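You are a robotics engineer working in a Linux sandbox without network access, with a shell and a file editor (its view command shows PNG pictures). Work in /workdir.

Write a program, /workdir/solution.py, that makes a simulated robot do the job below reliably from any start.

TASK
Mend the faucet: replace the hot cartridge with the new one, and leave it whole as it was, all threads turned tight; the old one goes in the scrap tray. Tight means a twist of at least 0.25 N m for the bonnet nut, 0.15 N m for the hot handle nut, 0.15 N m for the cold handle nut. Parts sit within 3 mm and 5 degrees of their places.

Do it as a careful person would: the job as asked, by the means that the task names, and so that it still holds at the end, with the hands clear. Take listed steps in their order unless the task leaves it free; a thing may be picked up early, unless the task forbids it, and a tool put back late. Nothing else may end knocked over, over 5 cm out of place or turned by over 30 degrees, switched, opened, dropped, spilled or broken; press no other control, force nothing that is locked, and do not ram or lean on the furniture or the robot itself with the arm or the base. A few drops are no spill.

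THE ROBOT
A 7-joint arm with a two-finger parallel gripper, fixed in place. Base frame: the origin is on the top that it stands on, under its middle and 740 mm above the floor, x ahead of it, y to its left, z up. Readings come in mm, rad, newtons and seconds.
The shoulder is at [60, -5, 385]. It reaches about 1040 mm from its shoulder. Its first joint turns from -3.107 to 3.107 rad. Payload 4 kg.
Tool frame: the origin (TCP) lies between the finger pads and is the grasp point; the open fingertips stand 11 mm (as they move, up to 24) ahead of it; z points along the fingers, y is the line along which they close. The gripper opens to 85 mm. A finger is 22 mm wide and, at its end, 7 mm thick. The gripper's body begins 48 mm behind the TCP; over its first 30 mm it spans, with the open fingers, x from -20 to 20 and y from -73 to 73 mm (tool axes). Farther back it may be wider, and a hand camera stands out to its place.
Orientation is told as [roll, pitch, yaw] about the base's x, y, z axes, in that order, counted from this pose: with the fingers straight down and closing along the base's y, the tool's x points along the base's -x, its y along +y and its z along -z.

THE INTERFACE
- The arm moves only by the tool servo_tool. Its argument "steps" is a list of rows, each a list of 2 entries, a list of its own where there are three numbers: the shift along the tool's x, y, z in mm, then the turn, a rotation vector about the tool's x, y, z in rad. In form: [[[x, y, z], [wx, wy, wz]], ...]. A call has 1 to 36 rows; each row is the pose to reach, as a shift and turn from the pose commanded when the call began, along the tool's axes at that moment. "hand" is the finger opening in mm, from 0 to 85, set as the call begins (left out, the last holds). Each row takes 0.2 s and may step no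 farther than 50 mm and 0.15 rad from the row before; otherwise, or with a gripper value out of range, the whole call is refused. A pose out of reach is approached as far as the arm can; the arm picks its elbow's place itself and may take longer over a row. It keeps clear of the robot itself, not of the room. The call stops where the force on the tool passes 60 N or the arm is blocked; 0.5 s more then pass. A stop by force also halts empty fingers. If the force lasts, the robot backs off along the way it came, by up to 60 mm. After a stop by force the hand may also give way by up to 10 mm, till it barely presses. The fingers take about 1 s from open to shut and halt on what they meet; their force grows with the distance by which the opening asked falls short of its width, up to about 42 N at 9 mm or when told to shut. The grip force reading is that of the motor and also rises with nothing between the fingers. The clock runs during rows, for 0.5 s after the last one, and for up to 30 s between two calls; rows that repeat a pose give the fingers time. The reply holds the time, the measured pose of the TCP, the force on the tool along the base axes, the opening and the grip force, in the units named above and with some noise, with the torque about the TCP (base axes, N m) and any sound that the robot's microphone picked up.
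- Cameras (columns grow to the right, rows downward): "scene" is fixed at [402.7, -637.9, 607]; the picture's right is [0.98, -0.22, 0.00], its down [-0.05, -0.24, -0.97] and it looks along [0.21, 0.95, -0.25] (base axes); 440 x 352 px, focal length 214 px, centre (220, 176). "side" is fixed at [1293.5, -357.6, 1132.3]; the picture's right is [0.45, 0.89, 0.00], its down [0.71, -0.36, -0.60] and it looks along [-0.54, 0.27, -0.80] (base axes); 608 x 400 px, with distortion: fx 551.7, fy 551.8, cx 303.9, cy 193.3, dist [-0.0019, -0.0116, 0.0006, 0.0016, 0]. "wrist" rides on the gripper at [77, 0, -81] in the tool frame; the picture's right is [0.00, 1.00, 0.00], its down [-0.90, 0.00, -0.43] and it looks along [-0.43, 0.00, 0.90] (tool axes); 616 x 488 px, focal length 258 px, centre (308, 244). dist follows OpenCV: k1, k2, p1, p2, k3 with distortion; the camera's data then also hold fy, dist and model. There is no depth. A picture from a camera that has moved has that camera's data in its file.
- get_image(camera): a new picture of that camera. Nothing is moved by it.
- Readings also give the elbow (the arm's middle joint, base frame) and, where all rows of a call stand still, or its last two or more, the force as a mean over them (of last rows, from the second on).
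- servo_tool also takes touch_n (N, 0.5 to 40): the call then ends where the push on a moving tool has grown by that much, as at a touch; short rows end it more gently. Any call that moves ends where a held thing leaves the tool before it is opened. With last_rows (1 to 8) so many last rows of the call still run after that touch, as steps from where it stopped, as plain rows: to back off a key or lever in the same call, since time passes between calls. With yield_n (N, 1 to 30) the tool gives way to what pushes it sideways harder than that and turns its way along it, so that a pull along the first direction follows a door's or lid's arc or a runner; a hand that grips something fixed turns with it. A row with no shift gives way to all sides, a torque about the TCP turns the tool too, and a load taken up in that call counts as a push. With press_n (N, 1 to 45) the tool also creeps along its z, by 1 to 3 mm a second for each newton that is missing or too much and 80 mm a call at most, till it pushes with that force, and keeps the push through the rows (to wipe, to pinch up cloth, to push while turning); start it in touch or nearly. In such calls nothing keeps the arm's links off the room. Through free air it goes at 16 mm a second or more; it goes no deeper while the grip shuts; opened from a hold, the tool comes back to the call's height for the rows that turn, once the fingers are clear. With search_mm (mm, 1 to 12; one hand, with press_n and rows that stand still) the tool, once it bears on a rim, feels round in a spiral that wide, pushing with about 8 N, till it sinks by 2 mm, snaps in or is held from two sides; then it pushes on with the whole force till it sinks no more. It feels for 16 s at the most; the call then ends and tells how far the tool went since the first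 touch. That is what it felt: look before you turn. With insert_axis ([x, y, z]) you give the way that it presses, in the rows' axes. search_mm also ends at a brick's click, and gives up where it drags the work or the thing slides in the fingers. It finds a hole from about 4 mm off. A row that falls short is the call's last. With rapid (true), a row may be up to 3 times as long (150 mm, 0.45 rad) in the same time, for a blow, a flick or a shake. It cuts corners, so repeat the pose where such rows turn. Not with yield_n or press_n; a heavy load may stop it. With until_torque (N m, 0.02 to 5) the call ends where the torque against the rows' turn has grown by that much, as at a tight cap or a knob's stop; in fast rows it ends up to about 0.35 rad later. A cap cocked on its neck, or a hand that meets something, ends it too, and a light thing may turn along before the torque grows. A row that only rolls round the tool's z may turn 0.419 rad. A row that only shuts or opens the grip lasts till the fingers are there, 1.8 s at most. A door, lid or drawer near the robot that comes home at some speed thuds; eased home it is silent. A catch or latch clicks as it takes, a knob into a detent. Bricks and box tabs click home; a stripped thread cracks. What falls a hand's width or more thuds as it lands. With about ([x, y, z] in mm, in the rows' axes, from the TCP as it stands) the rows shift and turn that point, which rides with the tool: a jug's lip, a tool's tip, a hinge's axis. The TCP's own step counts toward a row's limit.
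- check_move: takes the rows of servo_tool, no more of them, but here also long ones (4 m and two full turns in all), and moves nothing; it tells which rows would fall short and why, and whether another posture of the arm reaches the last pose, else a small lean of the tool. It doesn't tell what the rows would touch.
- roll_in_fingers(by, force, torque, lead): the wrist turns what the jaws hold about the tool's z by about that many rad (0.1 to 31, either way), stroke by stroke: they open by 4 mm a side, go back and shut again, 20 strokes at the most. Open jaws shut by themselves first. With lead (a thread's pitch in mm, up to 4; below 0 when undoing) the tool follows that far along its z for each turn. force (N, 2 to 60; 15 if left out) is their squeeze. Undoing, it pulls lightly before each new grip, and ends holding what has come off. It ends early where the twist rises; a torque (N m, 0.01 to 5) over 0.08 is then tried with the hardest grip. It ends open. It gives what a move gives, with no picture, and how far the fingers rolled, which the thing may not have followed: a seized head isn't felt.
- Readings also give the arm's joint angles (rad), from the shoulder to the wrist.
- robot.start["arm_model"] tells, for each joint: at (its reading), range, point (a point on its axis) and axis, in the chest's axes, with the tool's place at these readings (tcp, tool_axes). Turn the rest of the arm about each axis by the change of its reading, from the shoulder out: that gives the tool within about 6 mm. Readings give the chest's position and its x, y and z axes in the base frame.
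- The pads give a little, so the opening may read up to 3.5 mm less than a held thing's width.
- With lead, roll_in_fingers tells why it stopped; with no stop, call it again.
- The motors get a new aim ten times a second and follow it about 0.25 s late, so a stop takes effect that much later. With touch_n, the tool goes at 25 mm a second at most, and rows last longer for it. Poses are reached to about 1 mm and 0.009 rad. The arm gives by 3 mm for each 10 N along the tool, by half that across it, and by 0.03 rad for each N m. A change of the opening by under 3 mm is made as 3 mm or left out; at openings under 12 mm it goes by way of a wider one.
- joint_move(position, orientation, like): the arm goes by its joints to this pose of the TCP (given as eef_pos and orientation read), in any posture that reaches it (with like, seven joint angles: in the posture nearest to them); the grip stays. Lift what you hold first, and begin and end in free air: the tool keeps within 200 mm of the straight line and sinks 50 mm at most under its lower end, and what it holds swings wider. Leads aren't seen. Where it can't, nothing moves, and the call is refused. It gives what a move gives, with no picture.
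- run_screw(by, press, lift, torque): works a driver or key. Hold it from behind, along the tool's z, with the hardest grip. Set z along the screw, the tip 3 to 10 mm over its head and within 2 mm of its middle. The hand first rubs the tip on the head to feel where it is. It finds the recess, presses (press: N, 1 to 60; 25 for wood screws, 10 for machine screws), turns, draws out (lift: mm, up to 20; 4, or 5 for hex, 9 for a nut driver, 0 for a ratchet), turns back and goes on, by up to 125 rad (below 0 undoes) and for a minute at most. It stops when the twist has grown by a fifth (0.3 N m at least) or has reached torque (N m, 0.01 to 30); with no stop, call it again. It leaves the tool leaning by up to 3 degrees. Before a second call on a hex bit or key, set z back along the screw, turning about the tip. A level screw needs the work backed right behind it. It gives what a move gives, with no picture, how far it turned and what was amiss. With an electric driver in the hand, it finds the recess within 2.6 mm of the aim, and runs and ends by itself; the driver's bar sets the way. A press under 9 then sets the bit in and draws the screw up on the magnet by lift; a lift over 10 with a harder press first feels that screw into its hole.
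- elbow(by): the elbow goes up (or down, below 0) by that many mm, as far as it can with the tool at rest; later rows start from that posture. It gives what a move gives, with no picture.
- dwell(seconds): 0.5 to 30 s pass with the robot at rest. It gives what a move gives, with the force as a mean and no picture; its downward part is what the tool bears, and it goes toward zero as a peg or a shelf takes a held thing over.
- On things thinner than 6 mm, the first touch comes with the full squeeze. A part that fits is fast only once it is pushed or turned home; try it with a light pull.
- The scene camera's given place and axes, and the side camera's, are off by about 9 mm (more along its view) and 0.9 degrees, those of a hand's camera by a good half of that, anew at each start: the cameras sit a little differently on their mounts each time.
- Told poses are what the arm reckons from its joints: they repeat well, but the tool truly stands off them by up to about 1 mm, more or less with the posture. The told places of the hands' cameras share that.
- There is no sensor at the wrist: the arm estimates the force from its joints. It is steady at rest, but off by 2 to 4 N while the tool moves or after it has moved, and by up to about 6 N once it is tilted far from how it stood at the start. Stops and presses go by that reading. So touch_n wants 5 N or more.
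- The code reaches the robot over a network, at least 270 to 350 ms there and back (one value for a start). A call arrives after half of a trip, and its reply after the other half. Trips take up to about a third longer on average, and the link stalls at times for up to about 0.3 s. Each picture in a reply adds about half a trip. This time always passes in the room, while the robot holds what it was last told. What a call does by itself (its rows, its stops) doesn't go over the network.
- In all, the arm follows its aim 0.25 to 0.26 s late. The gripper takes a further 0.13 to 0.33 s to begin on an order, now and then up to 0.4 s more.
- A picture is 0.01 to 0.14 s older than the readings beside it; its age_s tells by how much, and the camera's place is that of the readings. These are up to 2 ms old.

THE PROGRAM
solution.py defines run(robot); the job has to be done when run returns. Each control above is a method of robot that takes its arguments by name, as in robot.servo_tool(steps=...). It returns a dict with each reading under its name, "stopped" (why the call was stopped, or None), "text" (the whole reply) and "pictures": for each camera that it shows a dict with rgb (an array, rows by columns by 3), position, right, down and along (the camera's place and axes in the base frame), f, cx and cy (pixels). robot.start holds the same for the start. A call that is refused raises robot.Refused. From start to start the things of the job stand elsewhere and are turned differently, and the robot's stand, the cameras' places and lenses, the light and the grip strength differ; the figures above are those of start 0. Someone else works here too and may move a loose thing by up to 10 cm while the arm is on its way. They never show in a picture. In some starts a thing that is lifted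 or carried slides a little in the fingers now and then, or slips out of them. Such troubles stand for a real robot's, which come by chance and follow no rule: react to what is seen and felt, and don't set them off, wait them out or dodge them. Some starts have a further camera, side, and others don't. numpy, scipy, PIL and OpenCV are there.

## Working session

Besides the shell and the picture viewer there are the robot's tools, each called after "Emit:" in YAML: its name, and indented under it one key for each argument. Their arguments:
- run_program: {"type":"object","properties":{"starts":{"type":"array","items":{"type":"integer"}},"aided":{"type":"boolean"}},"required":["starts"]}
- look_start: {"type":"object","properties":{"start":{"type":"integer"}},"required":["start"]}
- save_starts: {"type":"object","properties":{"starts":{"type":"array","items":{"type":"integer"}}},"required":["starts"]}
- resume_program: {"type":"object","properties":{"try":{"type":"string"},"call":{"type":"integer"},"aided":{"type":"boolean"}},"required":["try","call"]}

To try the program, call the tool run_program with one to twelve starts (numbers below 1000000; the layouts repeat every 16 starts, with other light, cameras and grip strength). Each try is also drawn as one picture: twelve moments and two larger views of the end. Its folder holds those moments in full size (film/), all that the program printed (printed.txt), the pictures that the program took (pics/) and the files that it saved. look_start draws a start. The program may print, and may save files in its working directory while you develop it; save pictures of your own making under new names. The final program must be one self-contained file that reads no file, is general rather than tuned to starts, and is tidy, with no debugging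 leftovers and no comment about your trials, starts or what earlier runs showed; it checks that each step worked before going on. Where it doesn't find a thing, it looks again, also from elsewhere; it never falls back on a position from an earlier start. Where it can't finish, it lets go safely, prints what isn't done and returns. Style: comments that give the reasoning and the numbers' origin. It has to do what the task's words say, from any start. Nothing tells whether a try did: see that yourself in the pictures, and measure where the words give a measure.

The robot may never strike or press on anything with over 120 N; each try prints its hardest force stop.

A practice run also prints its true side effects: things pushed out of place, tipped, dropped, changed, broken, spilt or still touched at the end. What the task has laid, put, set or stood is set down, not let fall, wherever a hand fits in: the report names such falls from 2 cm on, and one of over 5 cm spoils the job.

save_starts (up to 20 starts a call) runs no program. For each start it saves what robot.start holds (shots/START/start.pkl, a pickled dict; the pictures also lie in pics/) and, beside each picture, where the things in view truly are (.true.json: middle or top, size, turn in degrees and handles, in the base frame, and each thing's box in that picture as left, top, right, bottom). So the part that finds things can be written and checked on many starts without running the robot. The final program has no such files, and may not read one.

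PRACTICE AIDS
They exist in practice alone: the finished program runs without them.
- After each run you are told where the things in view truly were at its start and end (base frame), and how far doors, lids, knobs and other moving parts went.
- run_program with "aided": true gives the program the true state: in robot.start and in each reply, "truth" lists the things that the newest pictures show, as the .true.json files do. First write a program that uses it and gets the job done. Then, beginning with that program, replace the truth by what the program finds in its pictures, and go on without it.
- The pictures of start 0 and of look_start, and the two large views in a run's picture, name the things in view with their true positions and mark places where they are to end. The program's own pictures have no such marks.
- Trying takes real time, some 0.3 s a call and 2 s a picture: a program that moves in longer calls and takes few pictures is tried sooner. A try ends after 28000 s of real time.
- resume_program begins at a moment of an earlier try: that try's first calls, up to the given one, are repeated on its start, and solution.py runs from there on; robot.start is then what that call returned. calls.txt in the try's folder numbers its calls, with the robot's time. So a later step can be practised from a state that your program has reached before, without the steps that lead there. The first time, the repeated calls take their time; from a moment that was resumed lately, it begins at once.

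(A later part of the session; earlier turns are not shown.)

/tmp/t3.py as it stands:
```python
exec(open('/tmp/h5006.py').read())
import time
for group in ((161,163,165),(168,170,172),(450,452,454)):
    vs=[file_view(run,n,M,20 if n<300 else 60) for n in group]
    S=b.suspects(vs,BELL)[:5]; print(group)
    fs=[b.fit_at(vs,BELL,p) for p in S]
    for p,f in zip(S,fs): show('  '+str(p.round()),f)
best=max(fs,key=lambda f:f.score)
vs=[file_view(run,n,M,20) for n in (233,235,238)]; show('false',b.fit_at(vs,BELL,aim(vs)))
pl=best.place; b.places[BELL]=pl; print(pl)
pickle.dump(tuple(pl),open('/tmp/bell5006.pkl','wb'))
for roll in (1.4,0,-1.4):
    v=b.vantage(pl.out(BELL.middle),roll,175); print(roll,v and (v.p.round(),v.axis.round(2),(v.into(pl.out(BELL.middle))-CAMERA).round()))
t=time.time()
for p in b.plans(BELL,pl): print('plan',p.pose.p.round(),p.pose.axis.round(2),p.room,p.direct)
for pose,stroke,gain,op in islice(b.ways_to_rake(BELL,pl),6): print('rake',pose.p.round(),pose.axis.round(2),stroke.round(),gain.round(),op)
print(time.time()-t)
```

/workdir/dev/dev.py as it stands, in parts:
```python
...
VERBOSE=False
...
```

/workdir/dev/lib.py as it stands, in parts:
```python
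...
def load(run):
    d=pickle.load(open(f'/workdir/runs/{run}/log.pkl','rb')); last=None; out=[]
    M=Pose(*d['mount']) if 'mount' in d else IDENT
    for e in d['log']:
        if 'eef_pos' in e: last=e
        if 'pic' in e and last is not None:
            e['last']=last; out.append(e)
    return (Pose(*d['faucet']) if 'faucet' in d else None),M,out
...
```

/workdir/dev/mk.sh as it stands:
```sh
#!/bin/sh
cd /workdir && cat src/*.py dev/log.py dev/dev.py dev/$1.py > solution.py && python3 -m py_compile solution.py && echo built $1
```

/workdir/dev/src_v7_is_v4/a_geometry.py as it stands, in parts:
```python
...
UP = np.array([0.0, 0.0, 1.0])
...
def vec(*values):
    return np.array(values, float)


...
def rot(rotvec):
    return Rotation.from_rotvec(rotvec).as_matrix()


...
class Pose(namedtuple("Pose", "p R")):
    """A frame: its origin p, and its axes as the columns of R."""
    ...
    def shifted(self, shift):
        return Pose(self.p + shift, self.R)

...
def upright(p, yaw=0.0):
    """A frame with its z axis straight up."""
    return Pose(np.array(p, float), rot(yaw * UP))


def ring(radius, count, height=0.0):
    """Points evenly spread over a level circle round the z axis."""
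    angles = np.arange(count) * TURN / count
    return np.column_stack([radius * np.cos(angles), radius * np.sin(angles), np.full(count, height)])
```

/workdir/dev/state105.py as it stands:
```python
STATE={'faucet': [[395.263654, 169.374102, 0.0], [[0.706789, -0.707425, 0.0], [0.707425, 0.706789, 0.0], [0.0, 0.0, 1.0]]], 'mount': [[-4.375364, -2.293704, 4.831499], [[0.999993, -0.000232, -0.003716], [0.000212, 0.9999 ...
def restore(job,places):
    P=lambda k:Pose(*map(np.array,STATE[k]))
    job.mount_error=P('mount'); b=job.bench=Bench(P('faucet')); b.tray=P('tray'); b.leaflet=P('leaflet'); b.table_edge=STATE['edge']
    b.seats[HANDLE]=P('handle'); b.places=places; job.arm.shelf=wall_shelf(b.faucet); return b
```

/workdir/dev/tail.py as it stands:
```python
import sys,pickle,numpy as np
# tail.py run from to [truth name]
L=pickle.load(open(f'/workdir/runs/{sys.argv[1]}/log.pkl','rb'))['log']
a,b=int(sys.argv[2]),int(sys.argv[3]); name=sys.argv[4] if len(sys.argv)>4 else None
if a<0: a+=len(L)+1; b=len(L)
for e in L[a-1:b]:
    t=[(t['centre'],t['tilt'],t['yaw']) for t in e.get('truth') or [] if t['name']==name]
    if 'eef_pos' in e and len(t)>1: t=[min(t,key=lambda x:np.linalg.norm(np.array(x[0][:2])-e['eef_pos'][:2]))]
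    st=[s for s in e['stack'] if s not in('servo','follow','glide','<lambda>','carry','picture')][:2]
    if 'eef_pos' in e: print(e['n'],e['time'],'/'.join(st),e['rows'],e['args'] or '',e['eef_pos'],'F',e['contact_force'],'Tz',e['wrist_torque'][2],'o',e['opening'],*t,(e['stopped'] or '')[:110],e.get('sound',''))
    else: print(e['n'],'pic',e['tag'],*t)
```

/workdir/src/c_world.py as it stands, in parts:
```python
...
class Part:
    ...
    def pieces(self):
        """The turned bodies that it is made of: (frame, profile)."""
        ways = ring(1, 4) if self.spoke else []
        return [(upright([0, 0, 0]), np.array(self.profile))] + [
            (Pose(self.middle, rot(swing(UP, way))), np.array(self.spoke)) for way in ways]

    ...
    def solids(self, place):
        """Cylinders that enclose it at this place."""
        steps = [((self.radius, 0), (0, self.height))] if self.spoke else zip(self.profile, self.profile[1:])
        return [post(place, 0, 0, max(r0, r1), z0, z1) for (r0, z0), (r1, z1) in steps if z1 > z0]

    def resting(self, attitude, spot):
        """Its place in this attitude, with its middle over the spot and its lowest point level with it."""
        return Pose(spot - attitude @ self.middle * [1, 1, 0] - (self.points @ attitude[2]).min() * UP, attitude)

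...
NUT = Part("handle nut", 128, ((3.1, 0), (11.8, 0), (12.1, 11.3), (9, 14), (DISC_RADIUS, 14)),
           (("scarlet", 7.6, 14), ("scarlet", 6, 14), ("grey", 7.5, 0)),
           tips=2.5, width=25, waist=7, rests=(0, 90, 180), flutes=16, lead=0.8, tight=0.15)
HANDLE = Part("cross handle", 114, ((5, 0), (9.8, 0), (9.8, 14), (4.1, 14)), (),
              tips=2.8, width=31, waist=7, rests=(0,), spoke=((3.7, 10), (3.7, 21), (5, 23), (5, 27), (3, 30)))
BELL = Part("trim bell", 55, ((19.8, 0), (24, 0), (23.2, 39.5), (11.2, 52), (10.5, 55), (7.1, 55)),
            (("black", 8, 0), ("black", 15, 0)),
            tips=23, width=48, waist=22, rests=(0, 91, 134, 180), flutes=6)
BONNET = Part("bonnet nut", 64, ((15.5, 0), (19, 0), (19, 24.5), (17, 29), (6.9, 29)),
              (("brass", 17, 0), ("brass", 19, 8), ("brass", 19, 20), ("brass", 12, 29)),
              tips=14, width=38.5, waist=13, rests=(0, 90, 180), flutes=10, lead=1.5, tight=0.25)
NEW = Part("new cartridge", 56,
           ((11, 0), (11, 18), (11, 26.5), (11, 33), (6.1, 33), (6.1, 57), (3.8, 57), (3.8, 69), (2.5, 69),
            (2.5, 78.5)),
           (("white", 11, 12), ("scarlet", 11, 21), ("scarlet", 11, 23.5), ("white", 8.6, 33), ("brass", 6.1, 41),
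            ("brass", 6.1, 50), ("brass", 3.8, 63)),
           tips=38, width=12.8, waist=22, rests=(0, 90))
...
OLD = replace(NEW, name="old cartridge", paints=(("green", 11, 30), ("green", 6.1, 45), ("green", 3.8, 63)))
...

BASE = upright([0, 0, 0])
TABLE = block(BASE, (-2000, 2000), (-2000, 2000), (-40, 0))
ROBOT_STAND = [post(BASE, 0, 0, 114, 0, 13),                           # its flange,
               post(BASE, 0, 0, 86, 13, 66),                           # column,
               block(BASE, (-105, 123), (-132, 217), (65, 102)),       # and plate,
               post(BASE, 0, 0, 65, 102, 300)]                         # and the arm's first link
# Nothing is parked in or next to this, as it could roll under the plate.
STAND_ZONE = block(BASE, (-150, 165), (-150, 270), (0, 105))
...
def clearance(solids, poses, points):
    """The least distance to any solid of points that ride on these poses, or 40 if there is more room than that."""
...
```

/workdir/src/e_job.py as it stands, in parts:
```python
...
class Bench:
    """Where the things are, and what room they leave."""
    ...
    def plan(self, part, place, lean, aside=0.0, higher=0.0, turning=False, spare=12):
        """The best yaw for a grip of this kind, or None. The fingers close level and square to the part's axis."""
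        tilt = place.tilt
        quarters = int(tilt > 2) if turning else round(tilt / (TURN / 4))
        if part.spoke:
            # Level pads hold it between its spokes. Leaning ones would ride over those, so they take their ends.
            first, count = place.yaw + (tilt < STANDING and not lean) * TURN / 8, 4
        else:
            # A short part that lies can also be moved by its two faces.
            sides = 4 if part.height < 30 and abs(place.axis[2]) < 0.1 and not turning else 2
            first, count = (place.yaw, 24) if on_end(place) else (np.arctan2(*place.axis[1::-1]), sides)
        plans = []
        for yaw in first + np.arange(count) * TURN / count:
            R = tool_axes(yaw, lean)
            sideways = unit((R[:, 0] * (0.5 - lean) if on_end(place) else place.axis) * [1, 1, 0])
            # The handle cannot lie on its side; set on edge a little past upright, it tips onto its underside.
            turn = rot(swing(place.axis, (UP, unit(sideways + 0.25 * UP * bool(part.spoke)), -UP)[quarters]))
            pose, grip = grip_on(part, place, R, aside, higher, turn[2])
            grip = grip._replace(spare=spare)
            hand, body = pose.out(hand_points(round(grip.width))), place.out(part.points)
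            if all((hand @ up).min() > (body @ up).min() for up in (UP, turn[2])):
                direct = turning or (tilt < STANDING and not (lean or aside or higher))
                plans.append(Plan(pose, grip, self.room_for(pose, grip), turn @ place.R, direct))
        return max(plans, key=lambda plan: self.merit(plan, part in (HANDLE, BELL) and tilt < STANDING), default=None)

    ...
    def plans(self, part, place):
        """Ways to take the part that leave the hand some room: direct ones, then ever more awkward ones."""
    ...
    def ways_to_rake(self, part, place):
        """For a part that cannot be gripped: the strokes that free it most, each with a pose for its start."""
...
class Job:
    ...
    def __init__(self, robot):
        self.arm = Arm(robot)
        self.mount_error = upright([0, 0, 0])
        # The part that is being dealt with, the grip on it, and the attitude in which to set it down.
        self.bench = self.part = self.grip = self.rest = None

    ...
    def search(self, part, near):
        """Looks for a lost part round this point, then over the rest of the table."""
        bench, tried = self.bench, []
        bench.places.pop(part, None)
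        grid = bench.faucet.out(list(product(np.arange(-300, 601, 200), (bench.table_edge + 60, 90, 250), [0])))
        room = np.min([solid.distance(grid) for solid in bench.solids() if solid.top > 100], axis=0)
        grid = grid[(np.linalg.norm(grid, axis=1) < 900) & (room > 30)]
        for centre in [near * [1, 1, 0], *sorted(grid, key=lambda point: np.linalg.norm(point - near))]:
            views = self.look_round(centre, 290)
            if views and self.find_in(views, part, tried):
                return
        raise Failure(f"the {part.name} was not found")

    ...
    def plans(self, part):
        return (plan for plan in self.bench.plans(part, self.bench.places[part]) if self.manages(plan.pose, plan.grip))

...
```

```bash
cd /workdir && cat dev/mc.py; echo ------; cat dev/falls.py; echo -----; cat dev/dev.py; echo ----; cat dev/t9.py; echo ---; cat dev/t11.py
```

```text
exec(open('/workdir/dev/lib.py').read()); _c=clearance
exec(open('/workdir/dev/falls.py').read()); clearance=_c
import time,collections
def recover(b,part,place):
    keep=dict(b.places); b.places={}
    try:
        for it in range(4):
            b.places[part]=place
            if any(b.plans(part,place)): return True
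            w=next(b.ways_to_rake(part,place),None)
            if w is None: return False
            place=place.shifted(w[2])
        return False
    finally: b.places=keep
if __name__=='__main__':
    B=benches()
    for L in map(int,sys.argv[1:]):
        b=B[L]; b.places={}; S=b.solids(); xs=np.arange(-380,500,20); ys=np.arange(-150,400,20); M=np.zeros((len(ys),len(xs)),int)
        for i,y in enumerate(ys):
            for j,x in enumerate(xs):
                pl=upright(b.faucet.out([x,y,0]))
                if clearance(S,[pl],NUT.points)<0: M[i,j]=2
                elif b.leaflet.into(pl.p)[1]>0 and abs(b.leaflet.into(pl.p)[0])<210: M[i,j]=2
                elif (abs(y)<47 and -48<x<250) or stretch(pl.p)>900: M[i,j]=1
                else: M[i,j]=not recover(b,NUT,pl)
        pickle.dump((xs,ys,M),open(f'/tmp/map{L}.pkl','wb'))
        print('layout',L); print('\n'.join(''.join('.X#'[v] for v in row) for row in M[::-1]),flush=True)
------
RUNS=['030_start48','030_start49','029_start2','030_start51','028_start4','030_start53','030_start54','030_start55','030_start56','022_start9','022_start10','025_start11','029_start12','028_start13','030_start62','030_start63']
def benches():
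    if os.path.exists('/tmp/benches.pkl'): data=pickle.load(open('/tmp/benches.pkl','rb'))
    else:
        data=[]
        for r in RUNS:
            d=pickle.load(open(f'/workdir/runs/{r}/log.pkl','rb'))
            pl=next(e['places'] for e in d['log'] if e.get('places') and len(e['places'])==6 and e['places']['bonnet nut'][0][2]<30)
            d.pop('log'); d['places']=pl; data.append(d)
        pickle.dump(data,open('/tmp/benches.pkl','wb'))
    out=[]
    for d in data:
        b=Bench(Pose(*d['faucet'])); b.tray=Pose(*d['tray']); b.leaflet=d['leaflet'] and Pose(*d['leaflet']); b.table_edge=d['edge']
        b.places={PARTS[k]:Pose(*v) for k,v in d['places'].items()}; out.append(b)
    return out
def fall(b,part,rng):
    solids=b.solids(without=part)
    while True:
        goal=b.faucet.into(b.places[part].p); p=b.faucet.out(goal*rng.uniform(0.3,1)*[1,1,0]+[*rng.normal(0,25,2),0])
        tilt=rng.choice([0,90,90,180] if part in (NUT,BELL,BONNET) else [0] if part is HANDLE else [90])
        a=rng.uniform(0,TURN); way=vec(np.cos(a),np.sin(a),0)
        R=rot((a+np.pi/2+rng.normal(0,0.5)+np.pi*rng.integers(2))*UP)@rot([0,np.radians(tilt),0])
        place=part.resting(R,p)
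        if clearance(solids,[place],part.points)<1 or deck_board(b.faucet).distance(p+45*UP)<0: continue
        for _ in range(int(rng.exponential(120 if tilt==90 else 35)/2)):
            nxt=place.shifted(2*way)
            if clearance(solids,[nxt],part.points)<0.5:
                for _ in range(int(rng.exponential(4))):
                    place=place.shifted(-2*way)
                break
            place=nxt
        if b.faucet.into(place.out(part.middle))[1]<b.table_edge: return None
        return place
def clearance(solids, poses, points):
    cloud = np.vstack([pose.out(points) for pose in poses])
    c=np.array([s.pose.out([0,0,s.height/2]) for s in solids]); r=np.array([np.hypot(np.hypot(*s.half)+s.radius,s.height/2) for s in solids])
    lb=np.sqrt(np.maximum(((cloud**2).sum(1)[:,None]-2*cloud@c.T).min(0)+(c**2).sum(1),0))-r
    best=np.inf
    for i in np.argsort(lb):
        if lb[i]>=min(best,40): return min(best,lb[i])
        best=min(best,solids[i].distance(cloud).min())
    return best
def nearest(b,part,place):
    groups=dict(stand=[ROBOT_STAND],faucet=faucet_solids(b.faucet),tray=tray_solids(b.tray),parts=[s for p,x in b.places.items() if p is not part and p is not OLD for s in p.solids(x)])
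    if b.leaflet: groups['leaflet']=leaflet_solids(b.leaflet)
    body=place.out(part.points)
    d={k:min(s.distance(np.vstack([body,body*[1,1,0]+42*UP])).min() for s in v) for k,v in groups.items()}
    return '+'.join(k for k in sorted(d,key=d.get) if d[k]<max(min(d.values())+0.1,15))
-----
NAMES={NUT:'hot handle nut',HANDLE:'cross handle',BELL:'trim bell',BONNET:'bonnet nut',OLD:'hot cartridge',NEW:'new cartridge'}
import time as _time
VERBOSE=False
def r1(x): return np.round(np.asarray(x,float),1).tolist()
LAST=[None]
_refine=refine
def refine(views,part,*a,**k):
    LAST[0]=_refine(views,part,*a,**k); return LAST[0]
class LogBench(Bench):
    def identify(self,views,part,guesses):
        LAST[0]=fit=super().identify(views,part,guesses)
        if fit.place: LOG[-1].setdefault('fits',[]).append((part.name,len(views),tuple(fit.place),*fit[1:]))
        self.last=fit
        return fit
    def loosen(self,*a):
        self.loose=super().loosen(*a); return self.loose
Bench=LogBench
class Dev(Job):
    def __init__(self,robot):
        super().__init__(robot); JOB.append(self)
    def truth(self,part,near):
        c=[t for t in self.arm.robot.truth or [] if t['name']==NAMES[part]]
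        return min(c,key=lambda t:np.linalg.norm(np.array(t['centre'])-near)) if c else None
    def say(self,tag,part,place,always=False,extra=''):
        mid=place.out(part.middle); t=self.truth(part,mid); tilt=round(np.degrees(place.tilt))
        LOG[-1].setdefault('notes',[]).append((tag,part.name,tuple(place),extra))
        if t is None:
            if always: print(' ',self.arm.robot.n,tag,part.name,np.round(mid).tolist(),'t',tilt,extra)
        elif always or VERBOSE or np.linalg.norm(t['centre']-mid)>2.5 or abs(t['tilt']-tilt)>3:
            print(' ',self.arm.robot.n,tag,part.name,'off',np.round(t['centre']-mid).tolist(),'t',t['tilt'],'vs',tilt,extra)
    def look(self):
        v=super().look()
        LOG[-1].update(places={p.name:tuple(x) for p,x in self.bench.places.items()} if self.bench else {},
                       grip=(self.grip.part.name,tuple(self.grip.held),self.grip.width) if self.grip else None)
        return v
    def look_round(self,point,distance):
        views=super().look_round(point,distance); LOG[-1]['round']=(self.lost.name,point,distance); return views
    lost=NEW
    def search(self,part,near):
        self.lost=part; super().search(part,near)
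    def track(self,part):
        n=self.arm.robot.n; ok=super().track(part); f=self.bench.last
        if ok: self.say('track',part,self.bench.places[part],f.agreement<0.33,f'{f.agreement:.2f} shown {f.shown:.2f}')
        else: print(' ',n+1,'TRACK LOST',part.name,[round(float(x),2) for x in LOG[n]['fits'][0][3:]])
        return ok
    def examine(self,part,guess):
        self.lost=part; self.bench.loose=None; ok=super().examine(part,guess); f=self.bench.loose or self.bench.last
        self.say('examine' if ok else 'EXAMINE NO',part,self.bench.places.get(part,f.place or guess),not ok or f.agreement<0.33,f'{f.agreement:.2f} {f.score:.0f}')
        return ok
    def put_on(self,part):
        super().put_on(part)
        gap=(self.arm.pose@self.grip.held).p[2]-part.seat-part.lead*4-15*(part is NEW)
        if abs(gap)>2: print(' ',self.arm.robot.n,'on',part.name,round(gap,1))
    def check_grip(self):
        try: super().check_grip()
        finally:
            place=self.arm.pose@self.grip.held; d=(LAST[0].place.p-place.p)@self.arm.pose.R[:,0]
            self.say('in hand',self.grip.part,place,abs(d)>0.7 or LAST[0].agreement<0.3,f'moved {d:.1f} {LAST[0].agreement:.2f}')
    def persist(self,*a):
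        try: return super().persist(*a)
        except Failure: raise
        except Exception:
            import traceback; traceback.print_exc(); raise
    def rake(self,part):
        place=self.bench.places[part]; t=self.truth(part,place.p); super().rake(part)
        if t:
            g=self.bench.places[part].p-place.p; u=self.truth(part,place.p); d=np.array(u['centre'])-t['centre'] if u else np.zeros(3)
            print(' ',self.arm.robot.n,'rake',part.name,t['tilt'],'want',round(np.linalg.norm(g)),'gain',round(d@unit(g)),'of',round(np.linalg.norm(d)))
    def make_room(self,part):
        print(' ',self.arm.robot.n,'make room',part.name,np.round(self.bench.faucet.into(self.bench.places[part].out(part.middle))).tolist()); super().make_room(part)
    def park(self):
        t0=(self.arm.aim@self.grip.held).tilt
        if t0>0.2: print(' ',self.arm.robot.n,'park',self.grip.part.name,round(np.degrees(t0)),'->',round(np.degrees(Pose(0,self.rest).tilt)))
        super().park()
JOB=[]; _run=run; Job=Dev
def run(robot):
    try: _run(Logged(robot))
    finally:
        print('calls',JOB[-1].arm.robot.n,'cpu',round(_time.process_time())); dump(JOB[-1])
----
class Resumed(Dev):
    def __init__(self,robot):
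        super().__init__(robot)
        restore(self,{BELL:upright([406,40,0]),HANDLE:upright([276,167,0],np.radians(76)),BONNET:upright([326,-51,0]),NUT:upright([326,33,0]),OLD:upright([704,437,4])})
    def first(self): 
        self.free_hand(); self.search(NEW,self.arm.pose.p)
    def steps(self): return [('x',self.first)]+super().steps()[6:7]
Job=Resumed; VERBOSE=True
---
class Pinch(Dev):
    def lay(self):
        b=self.bench; place=b.places[NEW]
        plan=b.plan(NEW,place,-0.5,0,-10)
        self.hover(plan.pose,plan.grip); self.go_round(plan.pose,plan.grip); self.close_on(plan.grip.width)
        side=unit(plan.pose.R[:,0]*[1,1,0]); rest=rot(swing(UP,side))@place.R
        self.carry(plan.grip,rest); self.lift_off()
        spot=b.faucet.out([40,140,45]); R=facing(spot,0,0.35); self.travel(Pose(spot,R))
        self.arm.loaded=False; self.grip=None; self.arm.grip(50); self.arm.line(self.arm.aim.raised(40)); self.arm.wait(2); self.search(NEW,spot); place=b.places[NEW]
        plan=b.plan(NEW,place,0)
        self.hover(plan.pose,plan.grip); self.go_round(plan.pose,plan.grip); self.close_on(plan.grip.width)
        self.carry(plan.grip,place.R); self.lift_off()
        place=NEW.resting(place.R,b.faucet.out([50,125,0]))
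        opts=[p for p,room in b.stances(self.grip,place) if room>3]
        pose=max(opts,key=lambda p:SIGN*((p@self.grip.held).axis@b.faucet.R[:,1]))
        self.set_down(pose); self.relocate(NEW)
        print('lies',r1(b.faucet.into(b.places[NEW].out([[0,0,0],[0,0,78]]))))
    def push(self):
        b=self.bench; ends=b.places[NEW].out([[0,0,0],[0,0,78]]); ys=b.faucet.into(ends)[:,1]
        far=ends[ys.argmax()]; way=unit((ends[ys.argmin()]-far)*[1,1,0]); tips=far*[1,1,0]-16*way+5*UP
        for roll in np.arange(-2,2.1,0.25):
            R=facing(tips,roll,0); pose=Pose(tips-24*R[:,2],R); d=(ys.max()-OUT)+16-8
            if abs(R[:,0]@way)<0.2 and in_reach(pose) and clearance(b.solids(without=NEW),[pose,pose.shifted(way*d)],hand_points(0))>0: break
        else: print('no room to push'); 
        self.arm.grip(0); self.travel(pose.raised(40)); self.arm.feel(pose); self.arm.feel(pose.shifted(way*d),15,4); self.arm.line(self.arm.aim.shifted(-way*15)); self.back_off(40)
        b.places[NEW]=b.places[NEW].shifted(way*(d-8)); self.arm.grip(60); self.relocate(NEW)
        print('lies',r1(b.faucet.into(b.places[NEW].out([[0,0,0],[0,0,78]]))))
    def force(self):
        b=self.bench; all_=b.strokes
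        b.strokes=lambda part,place:(s for s in all_(part,place) if s[3])
        for _ in range(2):
            self.make_room(NEW); self.relocate(NEW)
            print('lies',r1(b.faucet.into(b.places[NEW].out([[0,0,0],[0,0,78]]))))
            if any(self.plans(NEW)): break
        del b.strokes
    def stand(self,part):
        self.take_squarely(part); self.park()
    def steps(self): return super().steps()[:1]+[('lay',self.lay),('push',self.push),('force',self.force),('stand',self.stand,NEW)]
OUT=90; SIGN=1
Job=Pinch; VERBOSE=True
```

```bash
cd /workdir && cat > dev/near.py <<'E'
exec(open('/workdir/dev/lib.py').read())
import time,collections
b=Bench(upright([600,0,0])); b.table_edge=-400; b.tray=upright([900,200,0]); b.places={}
def recover(part,place):
    for it in range(6):
        b.places={part:place}
        if any(b.plans(part,place)): return it
        w=next(b.ways_to_rake(part,place),None)
        if w is None: return -1
        place=place.shifted(w[2])
    return -1
rng=np.random.default_rng(int(sys.argv[2]) if len(sys.argv)>2 else 0); N=int(sys.argv[1])
bins=[0,150,180,220,260,330]
for part,tilt in ((NUT,0),(NUT,90),(NUT,180),(HANDLE,0),(BELL,0),(BELL,91),(BONNET,0),(BONNET,90),(BONNET,180),(NEW,90)):
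    row=[]
    for lo,hi in zip(bins,bins[1:]):
        res=[]
        while len(res)<N:
            p=vec(rng.uniform(max(lo,110),hi),rng.uniform(-130,150),0)
            yaw=np.pi/2+rng.normal(0,0.6)+np.pi*rng.integers(2)
            place=part.resting(rot(yaw*UP)@rot([0,np.radians(tilt),0]),p)
            if clearance(ROBOT_STAND,[place],part.points)<0: continue
            res.append(recover(part,place))
        res=np.array(res); row.append(f'{(res==0).sum():2d}+{(res>0).sum():2d}')
    print(f'{part.name:14s}{tilt:4d}  ',' | '.join(row),flush=True)
E
time python3 dev/near.py 12
```

```text
handle nut       0    7+ 0 | 12+ 0 | 12+ 0 | 12+ 0 | 12+ 0
handle nut      90    4+ 0 | 12+ 0 | 12+ 0 | 12+ 0 | 12+ 0
handle nut     180   10+ 0 | 12+ 0 | 12+ 0 | 12+ 0 | 12+ 0
cross handle     0    2+ 2 | 11+ 1 | 12+ 0 | 12+ 0 | 12+ 0
trim bell        0    9+ 0 | 12+ 0 | 12+ 0 | 12+ 0 | 12+ 0
trim bell       91    0+ 6 |  3+ 9 | 12+ 0 | 12+ 0 | 12+ 0
bonnet nut       0    3+ 0 | 12+ 0 | 12+ 0 | 12+ 0 | 12+ 0
bonnet nut      90    4+ 0 | 10+ 2 | 12+ 0 | 12+ 0 | 12+ 0
bonnet nut     180   10+ 0 | 12+ 0 | 12+ 0 | 12+ 0 | 12+ 0
new cartridge   90    0+ 7 |  4+ 8 |  8+ 4 | 12+ 0 | 12+ 0
real	2m13.091s
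user	2m11.349s
sys	0m0.094s
```

```bash
cd /workdir && sed -i 's/^bins=.*/bins=[0,150,180]/' dev/near.py && sed -i 's/^LEANS = .*/LEANS = (0, 0.15, -0.15, 0.3, -0.3, 0.45, -0.45, -0.6, 0.65, 0.9)/' src/e_job.py && (python3 dev/near.py 12 > /tmp/a.txt &) ; sleep 5; sed -i 's/sides = 4 if part.height < 30 and/sides = 4 if part in COVERS and/' src/e_job.py; python3 dev/near.py 12 > /tmp/b.txt; paste /tmp/a.txt /tmp/b.txt; python3 /tmp/t3.py | tail -9
```

```text
handle nut       0    8+ 0 | 12+ 0	handle nut       0    8+ 0 | 12+ 0
handle nut      90    7+ 2 | 12+ 0	handle nut      90    7+ 2 | 12+ 0
handle nut     180   10+ 0 | 12+ 0	handle nut     180   10+ 0 | 12+ 0
cross handle     0    6+ 3 | 12+ 0	cross handle     0    6+ 3 | 12+ 0
trim bell        0    9+ 0 | 12+ 0	trim bell        0    9+ 0 | 12+ 0
trim bell       91    1+ 3 |  4+ 8	trim bell       91    7+ 1 | 11+ 1
bonnet nut       0    8+ 0 | 12+ 0	bonnet nut       0    8+ 0 | 12+ 0
bonnet nut      90    5+ 3 | 12+ 0	bonnet nut      90    5+ 3 | 12+ 0
bonnet nut     180    8+ 0 | 12+ 0	bonnet nut     180    8+ 0 | 12+ 0
new cartridge   90    0+11 |  3+ 9	new cartridge   90    0+11 |  3+ 9
1.4 (array([290.,  28., 157.]), array([ 0.,  0., -1.]), array([ -40., -137.,  215.]))
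0 (array([267.,  82., 180.]), array([ 0.,  0., -1.]), array([-204.,   -0.,  238.]))
-1.4 (array([246., 138., 157.]), array([ 0.,  0., -1.]), array([-40., 137., 215.]))
plan [158.  30.  33.] [-0.5   0.26 -0.83] 2.306530138508705 False
rake [155.  -8.  30.] [-0.56  0.05 -0.83] [ 0. 44.  0.] [ 0. 40.  0.] 0
rake [155.  -8.  30.] [-0.56  0.05 -0.83] [ 0. 24.  0.] [ 0. 20.  0.] 0
rake [155.  42.  69.] [-0.52 -0.23 -0.83] [12. -6. -0.] [ 6. -3. -0.] 0
rake [177.   3.  30.] [-0.56 -0.01 -0.83] [-22.  38.   0.] [-20.  35.   0.] 0
0.35080814361572266
```

```bash
cd /workdir && python3 - <<'E'
p='src/e_job.py'; s=open(p).read()
s=s.replace("for solid in bench.solids() if solid.top > 100], axis=0)","for solid in bench.solids() + [STAND_ZONE] if solid.top > 100], axis=0)")
s=s.replace("# A short part that lies can also be moved by its two faces.","# A cover that lies is short enough to be moved by its two faces too.")
open(p,'w').write(s)
p='src/c_world.py'; s=open(p).read()
s=s.replace("# Nothing is parked in or next to this, as it could roll under the plate.","# The stand with 40 mm or more on the table's side: no place to park a part, as it could roll under the plate.")
s=s.replace("return [(upright([0, 0, 0]), np.array","return [(ORIGIN, np.array").replace("BASE = upright([0, 0, 0])\n","").replace("(BASE,","(ORIGIN,")
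s=s.replace("13),                           # its","13),                         # its").replace("66),                           # col","66),                         # col").replace("102)),       # and plate","102)),     # and plate").replace("300)]                         # and","300)]                       # and")
open(p,'w').write(s)
p='src/e_job.py'; s=open(p).read()
s=s.replace("self.mount_error = upright([0, 0, 0])","self.mount_error = ORIGIN")
open(p,'w').write(s)
p='src/a_geometry.py'; s=open(p).read()
s=s.replace('''    return Pose(np.array(p, float), rot(yaw * UP))

''','''    return Pose(np.array(p, float), rot(yaw * UP))


ORIGIN = upright([0, 0, 0])

''')
open(p,'w').write(s)
E
diff <(cat src/*.py) dev/final_v4.py; echo > dev/t0.py; sh dev/mk.sh t0
```

```text
117,119d116
< ORIGIN = upright([0, 0, 0])
< 
< 
456c453
<         return [(ORIGIN, np.array(self.profile))] + [
---
>         return [(upright([0, 0, 0]), np.array(self.profile))] + [
545,551c542,543
< TABLE = block(ORIGIN, (-2000, 2000), (-2000, 2000), (-40, 0))
< ROBOT_STAND = [post(ORIGIN, 0, 0, 114, 0, 13),                         # its flange,
<                post(ORIGIN, 0, 0, 86, 13, 66),                         # column,
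<                block(ORIGIN, (-105, 123), (-132, 217), (65, 102)),     # and plate,
<                post(ORIGIN, 0, 0, 65, 102, 300)]                       # and the arm's first link
< # The stand with 40 mm or more on the table's side: no place to park a part, as it could roll under the plate.
< STAND_ZONE = block(ORIGIN, (-150, 165), (-150, 270), (0, 105))
---
> TABLE = block(upright([0, 0, 0]), (-2000, 2000), (-2000, 2000), (-40, 0))
> ROBOT_STAND = block(upright([0, 0, 0]), (-150, 165), (-150, 270), (0, 105))
558,562d549
< def deck_solids(faucet):
<     """The board and its two legs."""
<     return [deck_board(faucet)] + [block(faucet, xs, (-50, 50), (0, 35)) for xs in ((-48, -24), (226, 250))]
< 
< 
566,567c553,556
<     return [*deck_solids(faucet),
<             block(faucet, (-78, -48), (-20, 20), (0, 6)),              # the tabs that bolt the deck down
---
>     return [deck_board(faucet),
>             block(faucet, (-48, -24), (-50, 50), (0, 35)),             # the deck's legs,
>             block(faucet, (226, 250), (-50, 50), (0, 35)),
>             block(faucet, (-78, -48), (-20, 20), (0, 6)),              # and the tabs that bolt them down
1155c1144
< LEANS = (0, 0.15, -0.15, 0.3, -0.3, 0.45, -0.45, -0.6, 0.65, 0.9)
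---
> LEANS = (0, 0.15, -0.15, 0.3, -0.3, 0.45, -0.45, 0.65, 0.9)
1210c1199
<         return (ROBOT_STAND + faucet_solids(self.faucet)
---
>         return ([ROBOT_STAND] + faucet_solids(self.faucet)
1269,1272c1258
<         # A corner of the deck or the stand can match an outline too; such a fit reaches deep into it.
<         fits, hard = (self.identify(views, part, [guess]) for guess in guesses), deck_solids(self.faucet) + ROBOT_STAND
<         return max((fit for fit in fits if clearance(hard, [fit.place], part.points) > -6),
<                    key=lambda fit: fit.score, default=NO_FIT)
---
>         return self.identify(views, part, guesses)
1331,1332c1317,1318
<             # A cover that lies is short enough to be moved by its two faces too.
<             sides = 4 if part in COVERS and abs(place.axis[2]) < 0.1 and not turning else 2
---
>             # A short part that lies can also be moved by its two faces.
>             sides = 4 if part.height < 30 and abs(place.axis[2]) < 0.1 and not turning else 2
1443c1429
<         solids = self.solids(without=part) + [tray_floor(self.tray), STAND_ZONE]
---
>         solids = self.solids(without=part) + [tray_floor(self.tray)]
1528c1514
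<         self.mount_error = ORIGIN
---
>         self.mount_error = upright([0, 0, 0])
1696c1682
<         room = np.min([solid.distance(grid) for solid in bench.solids() + [STAND_ZONE] if solid.top > 100], axis=0)
---
>         room = np.min([solid.distance(grid) for solid in bench.solids() if solid.top > 100], axis=0)
built t0
```

Emit:
run_program:
  starts: [5006]
  aided: true

```text
start 5006: the program ran to its end; ended at 1118 s after 451 calls; force stops 0; side effects: none; picture: runs/055_start5006/film.png
truly, at the start (base frame, mm): new cartridge middle [789.0, -155.0, 40.0], turned -132.0 degrees; trim bell middle [399.0, -60.0, 83.0], turned 0.0 degrees; cross handle middle [399.0, -60.0, 121.0], turned 0.0 degrees; trim bell middle [601.0, -60.0, 83.0], turned 0.0 degrees; cross handle middle [601.0, -60.0, 121.0], turned 0.0 degrees; hot handle nut middle [399.0, -60.0, 135.0], turned 0.0 degrees; cold handle nut middle [601.0, -60.0, 135.0], turned 0.0 degrees; scrap tray inside top [793.0, 104.0, 4.0], turned -22.0 degrees
truly, at the end (base frame, mm): new cartridge middle [399.0, -60.0, 95.0], turned -130.0 degrees; trim bell middle [399.0, -60.0, 83.0], turned 0.0 degrees; cross handle middle [400.0, -60.0, 121.0], turned 2.0 degrees; trim bell middle [601.0, -60.0, 83.0], turned 0.0 degrees; cross handle middle [601.0, -60.0, 121.0], turned 0.0 degrees; hot handle nut middle [399.0, -60.0, 135.0], turned -12.0 degrees; cold handle nut middle [601.0, -60.0, 135.0], turned -4.0 degrees; hot cartridge middle [775.0, 110.0, 44.0], turned -1.0 degrees; scrap tray inside top [793.0, 104.0, 4.0], turned -22.0 degrees; scrap tray middle [793.0, 104.0, 14.0], turned -22.0 degrees; leaflet middle [439.0, 260.0, 133.0], turned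 -19.0 degrees
  30 EXAMINE NO new cartridge off [359.0, -126.0, 29.0] t 0 vs 90 0.55 15
  248 in hand bonnet nut off [0.0, -1.0, -0.0] t 0 vs 0 moved 0.9 0.35
While fitting the bonnet nut: it did not go on.
While fitting the handle nut: it slipped out of the fingers.
  391 in hand handle nut off [-1.0, 1.0, 0.0] t 0 vs 0 moved -0.7 0.39
The faucet is mended.
calls 451 cpu 53
```

```bash
cd /workdir && python3 dev/tail.py 055_start5006 243 266 "bonnet nut" | cut -c1-260; awk 'NR>=365 && NR<=400' runs/054_start5006/calls.txt | tr '\n' ';'
```

```text
243 555.6 feel/go_round 7 {'touch_n': 8} [285.7, 147.3, 36.4] F [-1.7, 1.0, 0.5] Tz 0.08 o 61.6 ([285.0, 147.0, 15.0], 0, -18.0)  
244 557.2 grip/close_on 1 {'hand': 0.0} [285.8, 147.3, 36.6] F [-1.2, 0.5, 1.1] Tz 0.06 o 37.6 ([285.0, 147.0, 15.0], 0, -18.0)  
245 pic  ([285.0, 147.0, 15.0], 0, -18.0)
246 561.2 lift_off/take 10  [285.8, 147.4, 99.5] F [-0.9, -0.8, -1.3] Tz -0.09 o 37.6 ([285.0, 147.0, 77.0], 0, -18.0)  
247 566.7 travel/put_on 22  [398.9, -60.6, 207.2] F [-1.4, -0.6, -1.9] Tz -0.06 o 37.6 ([398.0, -61.0, 185.0], 0, -15.0)  
248 pic  ([399.0, -61.0, 185.0], 0, -15.0)
249 568.7 line/settle 2  [399.5, -59.9, 177.3] F [-1.3, -2.2, -1.7] Tz 0.06 o 37.6 ([398.0, -60.0, 155.0], 0, -15.0)  
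250 574.0 feel/put_on 22 {'touch_n': 6} [399.6, -60.0, 122.4] F [-0.8, -0.3, 0.0] Tz -0.04 o 37.6 ([399.0, -60.0, 95.0], 0, -15.0)  
251 576.2 feel/put_on 10 {'touch_n': 6} [400.0, -60.0, 111.9] F [-0.6, -0.4, 1.8] Tz -0.1 o 37.6 ([399.0, -60.0, 84.0], 0, -15.0) stopped in row 7: the force on the tool changed by as much as was asked; the commanded pose now lies on the ro 
252 582.6 find_hole/put_on 15 {'press_n': 8, 'search_mm': 3} [400.0, -59.7, 111.6] F [-1.1, -1.4, 0.6] Tz -0.1 o 37.6 ([399.0, -60.0, 84.0], 0, -16.0) stopped in row 15: it sank and bears again, or is held from two sides; the commanded pose is now the measured
253 583.8 put_on/put_on 2  [399.8, -60.4, 113.6] F [-1.2, 1.5, -1.5] Tz -0.3 o 37.6 ([399.0, -60.0, 86.0], 1, -15.0)  
254 585.3 feel/put_on 6 {'touch_n': 6} [399.9, -60.1, 111.6] F [-0.9, -1.1, -0.8] Tz -0.09 o 37.6 ([399.0, -60.0, 85.0], 0, -15.0) stopped in row 3: the force on the tool changed by as much as was asked; the commanded pose now lies on the ro 
255 602.6 find_hole/put_on 15 {'press_n': 8, 'search_mm': 3} [399.6, -59.5, 111.4] F [2.9, -6.7, 6.6] Tz -0.1 o 37.6 ([399.0, -60.0, 85.0], 0, -14.0)  
256 603.9 put_on/put_on 2  [399.6, -59.6, 111.4] F [4.7, -4.4, 3.9] Tz -0.03 o 37.6 ([399.0, -60.0, 85.0], 0, -16.0)  
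257 605.3 feel/put_on 6 {'touch_n': 6} [399.8, -59.5, 111.3] F [-0.8, -1.1, 0.3] Tz -0.04 o 37.6 ([399.0, -60.0, 84.0], 0, -16.0) stopped in row 3: the force on the tool changed by as much as was asked; the commanded pose now lies on the ro 
258 622.8 find_hole/put_on 15 {'press_n': 8, 'search_mm': 3} [400.0, -60.5, 111.2] F [-1.6, 3.4, 8.5] Tz -0.01 o 37.6 ([399.0, -61.0, 85.0], 0, -15.0)  
259 624.1 put_on/put_on 2  [400.2, -60.2, 111.3] F [-0.3, 3.9, 2.8] Tz 0.0 o 37.6 ([399.0, -60.0, 85.0], 1, -14.0)  
260 625.4 feel/put_on 6 {'touch_n': 6} [400.1, -60.2, 111.2] F [-0.7, 1.3, -0.2] Tz -0.02 o 37.6 ([399.0, -60.0, 85.0], 0, -14.0) stopped in row 2: the force on the tool changed by as much as was asked; the commanded pose now lies on the ro 
261 631.8 find_hole/put_on 15 {'press_n': 8, 'search_mm': 3} [400.1, -58.7, 111.6] F [0.0, -1.5, 1.4] Tz -0.04 o 37.6 ([399.0, -60.0, 85.0], 1, -15.0) stopped in row 15: it sank and bears again, or is held from two sides; the commanded pose is now the measured
262 633.1 put_on/put_on 2  [399.7, -60.0, 113.4] F [-1.8, -0.6, -1.2] Tz -0.06 o 37.6 ([399.0, -60.0, 87.0], 0, -15.0)  
263 635.9 wait/persist 0 {'seconds': 2} [399.7, -59.9, 113.3] F [-1.7, -0.5, -1.2] Tz -0.07 o 37.6 ([399.0, -60.0, 86.0], 0, -15.0)  
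264 637.2 shove/lift_off 2  [399.4, -60.6, 117.1] F [-1.2, -0.7, -0.2] Tz -0.08 o 37.6 ([398.0, -61.0, 90.0], 0, -14.0)  
265 638.5 shove/lift_off 2  [399.3, -60.7, 120.9] F [-1.9, 0.9, -0.4] Tz -0.1 o 37.6 ([398.0, -61.0, 94.0], 0, -15.0)  
266 639.8 shove/lift_off 2  [399.7, -59.7, 124.8] F [0.1, -0.9, -1.2] Tz -0.2 o 37.6 ([399.0, -60.0, 98.0], 1, -15.0)  
365 908.9 s servo_tool;366 910.2 s servo_tool;367 912.2 s servo_tool;368 915.4 s servo_tool;369 916.8 s servo_tool;370 919.2 s servo_tool;371 920.5 s servo_tool;372 936.9 s roll_in_fingers;373 938.4 s servo_tool;374 939.5 s servo_tool;375 940.8 s servo_tool;376 953.2 s roll_in_fingers;377 954.7 s servo_tool;378 958.1 s servo_tool;379 959.4 s servo_tool;380 974.4 s roll_in_fingers;381 976.1 s servo_tool;382 976.5 s get_image;383 982.4 s servo_tool;384 982.8 s get_image;385 987.6 s servo_tool;386 988.0 s get_image;387 992.3 s servo_tool;388 992.6 s get_image;389 994.7 s servo_tool;390 995.1 s get_image;391 999.4 s servo_tool;392 999.7 s get_image;393 1004.0 s servo_tool;394 1004.4 s get_image;395 1016.5 s servo_tool;396 1018.0 s servo_tool;397 1018.4 s get_image;398 1022.7 s servo_tool;399 1023.0 s get_image;400 1027.3 s servo_tool;
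```

```bash
cd /workdir && python3 - <<'E'
import pickle,numpy as np
d=pickle.load(open('runs/055_start5006/log.pkl','rb'))
S={k:([np.round(x,6).tolist() for x in d[k]] if k!='edge' else float(d[k])) for k in ('faucet','mount','tray','leaflet','edge','handle')}
rest=open('dev/state105.py').read().split('\n',1)[1]
open('dev/state5006.py','w').write('STATE='+repr(S)+'\n'+rest)
E
cat dev/state5006.py > dev/t12.py; cat >> dev/t12.py <<'E'
class Resumed(Dev):
    def __init__(self,robot):
        super().__init__(robot)
        b=restore(self,{HANDLE:upright([312,68,0],np.radians(35)),NUT:upright([339,147,0]),OLD:upright([779,112,4])})
        b.places[NEW]=b.seats[NEW]; b.places[BONNET]=b.seats[BONNET]
    def first(self): 
        self.search(BELL,vec(350,50,0))
    def steps(self): return [('x',self.first)]+super().steps()[8:9]
Job=Resumed; VERBOSE=True
E
sh dev/mk.sh t12
```

```text
built t12
```

Emit:
resume_program:
  try: "054_start5006"
  call: 381
  aided: true

```text
start 5006: the program ran to its end; ended at 1247 s after 104 calls; force stops 0; side effects: none; picture: runs/056_start5006/film.png
truly, at the start (base frame, mm): new cartridge middle [789.0, -155.0, 40.0], turned -132.0 degrees; trim bell middle [399.0, -60.0, 83.0], turned 0.0 degrees; cross handle middle [399.0, -60.0, 121.0], turned 0.0 degrees; trim bell middle [601.0, -60.0, 83.0], turned 0.0 degrees; cross handle middle [601.0, -60.0, 121.0], turned 0.0 degrees; hot handle nut middle [399.0, -60.0, 135.0], turned 0.0 degrees; cold handle nut middle [601.0, -60.0, 135.0], turned 0.0 degrees; scrap tray inside top [793.0, 104.0, 4.0], turned -22.0 degrees
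truly, at the end (base frame, mm): new cartridge middle [399.0, -60.0, 95.0], turned -126.0 degrees; trim bell middle [399.0, -61.0, 83.0], turned -29.0 degrees; cross handle middle [312.0, 68.0, 7.0], turned 35.0 degrees; trim bell middle [601.0, -60.0, 83.0], turned 0.0 degrees; cross handle middle [601.0, -60.0, 121.0], turned 0.0 degrees; hot handle nut middle [339.0, 147.0, 7.0], turned -21.0 degrees; cold handle nut middle [601.0, -60.0, 135.0], turned 0.0 degrees; hot cartridge middle [779.0, 112.0, 44.0], turned 0.0 degrees; scrap tray inside top [793.0, 104.0, 4.0], turned -22.0 degrees; leaflet middle [439.0, 260.0, 133.0], turned -19.0 degrees
  12 examine trim bell off [-1.0, -0.0, 0.0] t 90 vs 91 0.50 605
  18 examine trim bell off [-1.0, -0.0, 0.0] t 90 vs 91 0.52 632
  25 park trim bell 91 -> 90
  37 examine trim bell off [-0.0, 1.0, 0.0] t 90 vs 91 0.42 409
  43 examine trim bell off [-0.0, 0.0, 0.0] t 90 vs 91 0.43 437
  62 park trim bell 91 -> 0
  86 examine trim bell off [-1.0, -0.0, 0.0] t 0 vs 0 0.50 568
  89 track trim bell off [-1.0, -1.0, 0.0] t 0 vs 0 0.53 shown 1.00
  96 in hand trim bell off [-1.0, -1.0, -0.0] t 0 vs 0 moved -0.1 0.45
The faucet is mended.
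calls 104 cpu 46
```

```bash
cd /workdir && cat src/*.py > solution.py && python3 -m py_compile solution.py && awk 'length>120' solution.py | wc -l && ls runs | tail -3 && python3 dev/tail.py 056_start5006 19 34 "trim bell" | cut -c1-220
```

```text
0
054_start5012
055_start5006
056_start5006
19 pic  ([148.0, 35.0, 24.0], 90, 152.0) ([601.0, -60.0, 83.0], 0, 0.0)
20 1034.5 grip/hover 1 {'hand': 65.0} [246.3, 138.1, 157.3] F [-2.5, -2.2, -0.7] Tz -0.13 o 65.3 ([148.0, 35.0, 24.0], 90, 152.0)  
21 1038.2 travel/hover 14  [178.6, 19.6, 67.9] F [0.3, -1.3, -0.7] Tz -0.12 o 65.3 ([148.0, 35.0, 24.0], 90, 152.0)  
22 1039.4 line/settle 2  [176.8, 20.4, 64.6] F [0.0, -2.8, -0.3] Tz -0.35 o 65.3 ([148.0, 35.0, 24.0], 90, 152.0)  
23 1042.5 feel/go_round 11 {'touch_n': 8} [157.7, 30.5, 33.7] F [-0.9, -0.6, -2.3] Tz -0.2 o 65.3 ([148.0, 35.0, 24.0], 90, 152.0)  
24 1044.7 grip/close_on 1 {'hand': 0.0} [158.0, 30.4, 33.7] F [-1.1, -0.6, -2.0] Tz -0.22 o 54.3 ([148.0, 36.0, 24.0], 90, 152.0)  
25 1048.4 lift_off/take 12  [168.0, 30.5, 96.4] F [-1.6, -1.5, -1.3] Tz -0.32 o 54.3 ([158.0, 36.0, 86.0], 90, 152.0)  
26 pic  ([158.0, 36.0, 86.0], 90, 152.0) ([601.0, -60.0, 83.0], 0, 0.0)
27 1059.4 travel/set_down 23  [290.6, -160.1, 74.6] F [-0.5, -1.4, -0.6] Tz -0.05 o 54.3 ([284.0, -151.0, 65.0], 89, 123.0)  
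28 1060.7 line/settle 2  [290.9, -160.5, 69.5] F [-1.3, 0.7, -0.5] Tz -0.05 o 54.3 ([284.0, -151.0, 60.0], 89, 123.0)  
29 1065.9 feel/set_down 22 {'touch_n': 6.0} [290.5, -161.1, 33.6] F [-1.7, -0.3, -1.1] Tz -0.13 o 54.3 ([284.0, -151.0, 24.0], 90, 122.0) stopped in row 22: the force on the tool changed by as much as was asked; the comm
30 1067.4 grip/let_go 1 {'hand': 65.0} [290.5, -160.9, 33.6] F [-1.0, -0.9, 0.2] Tz -0.12 o 64.7 ([274.0, -135.0, 24.0], 90, 122.0)  
31 1069.5 line/back_off 6  [303.9, -180.0, 68.4] F [-2.2, -0.7, -0.2] Tz -0.49 o 64.7 ([273.0, -132.0, 24.0], 90, 122.0)  
32 1074.0 travel/look_from 18  [295.5, -129.9, 109.5] F [-2.0, -0.4, -0.1] Tz -0.19 o 64.7 ([273.0, -132.0, 24.0], 90, 122.0)  
33 pic  ([273.0, -132.0, 24.0], 90, 122.0) ([601.0, -60.0, 83.0], 0, 0.0)
34 1078.6 travel/look_from 16  [264.8, -138.3, 108.6] F [-2.2, -0.2, -1.2] Tz -0.14 o 64.7 ([273.0, -132.0, 24.0], 90, 122.0)  
```

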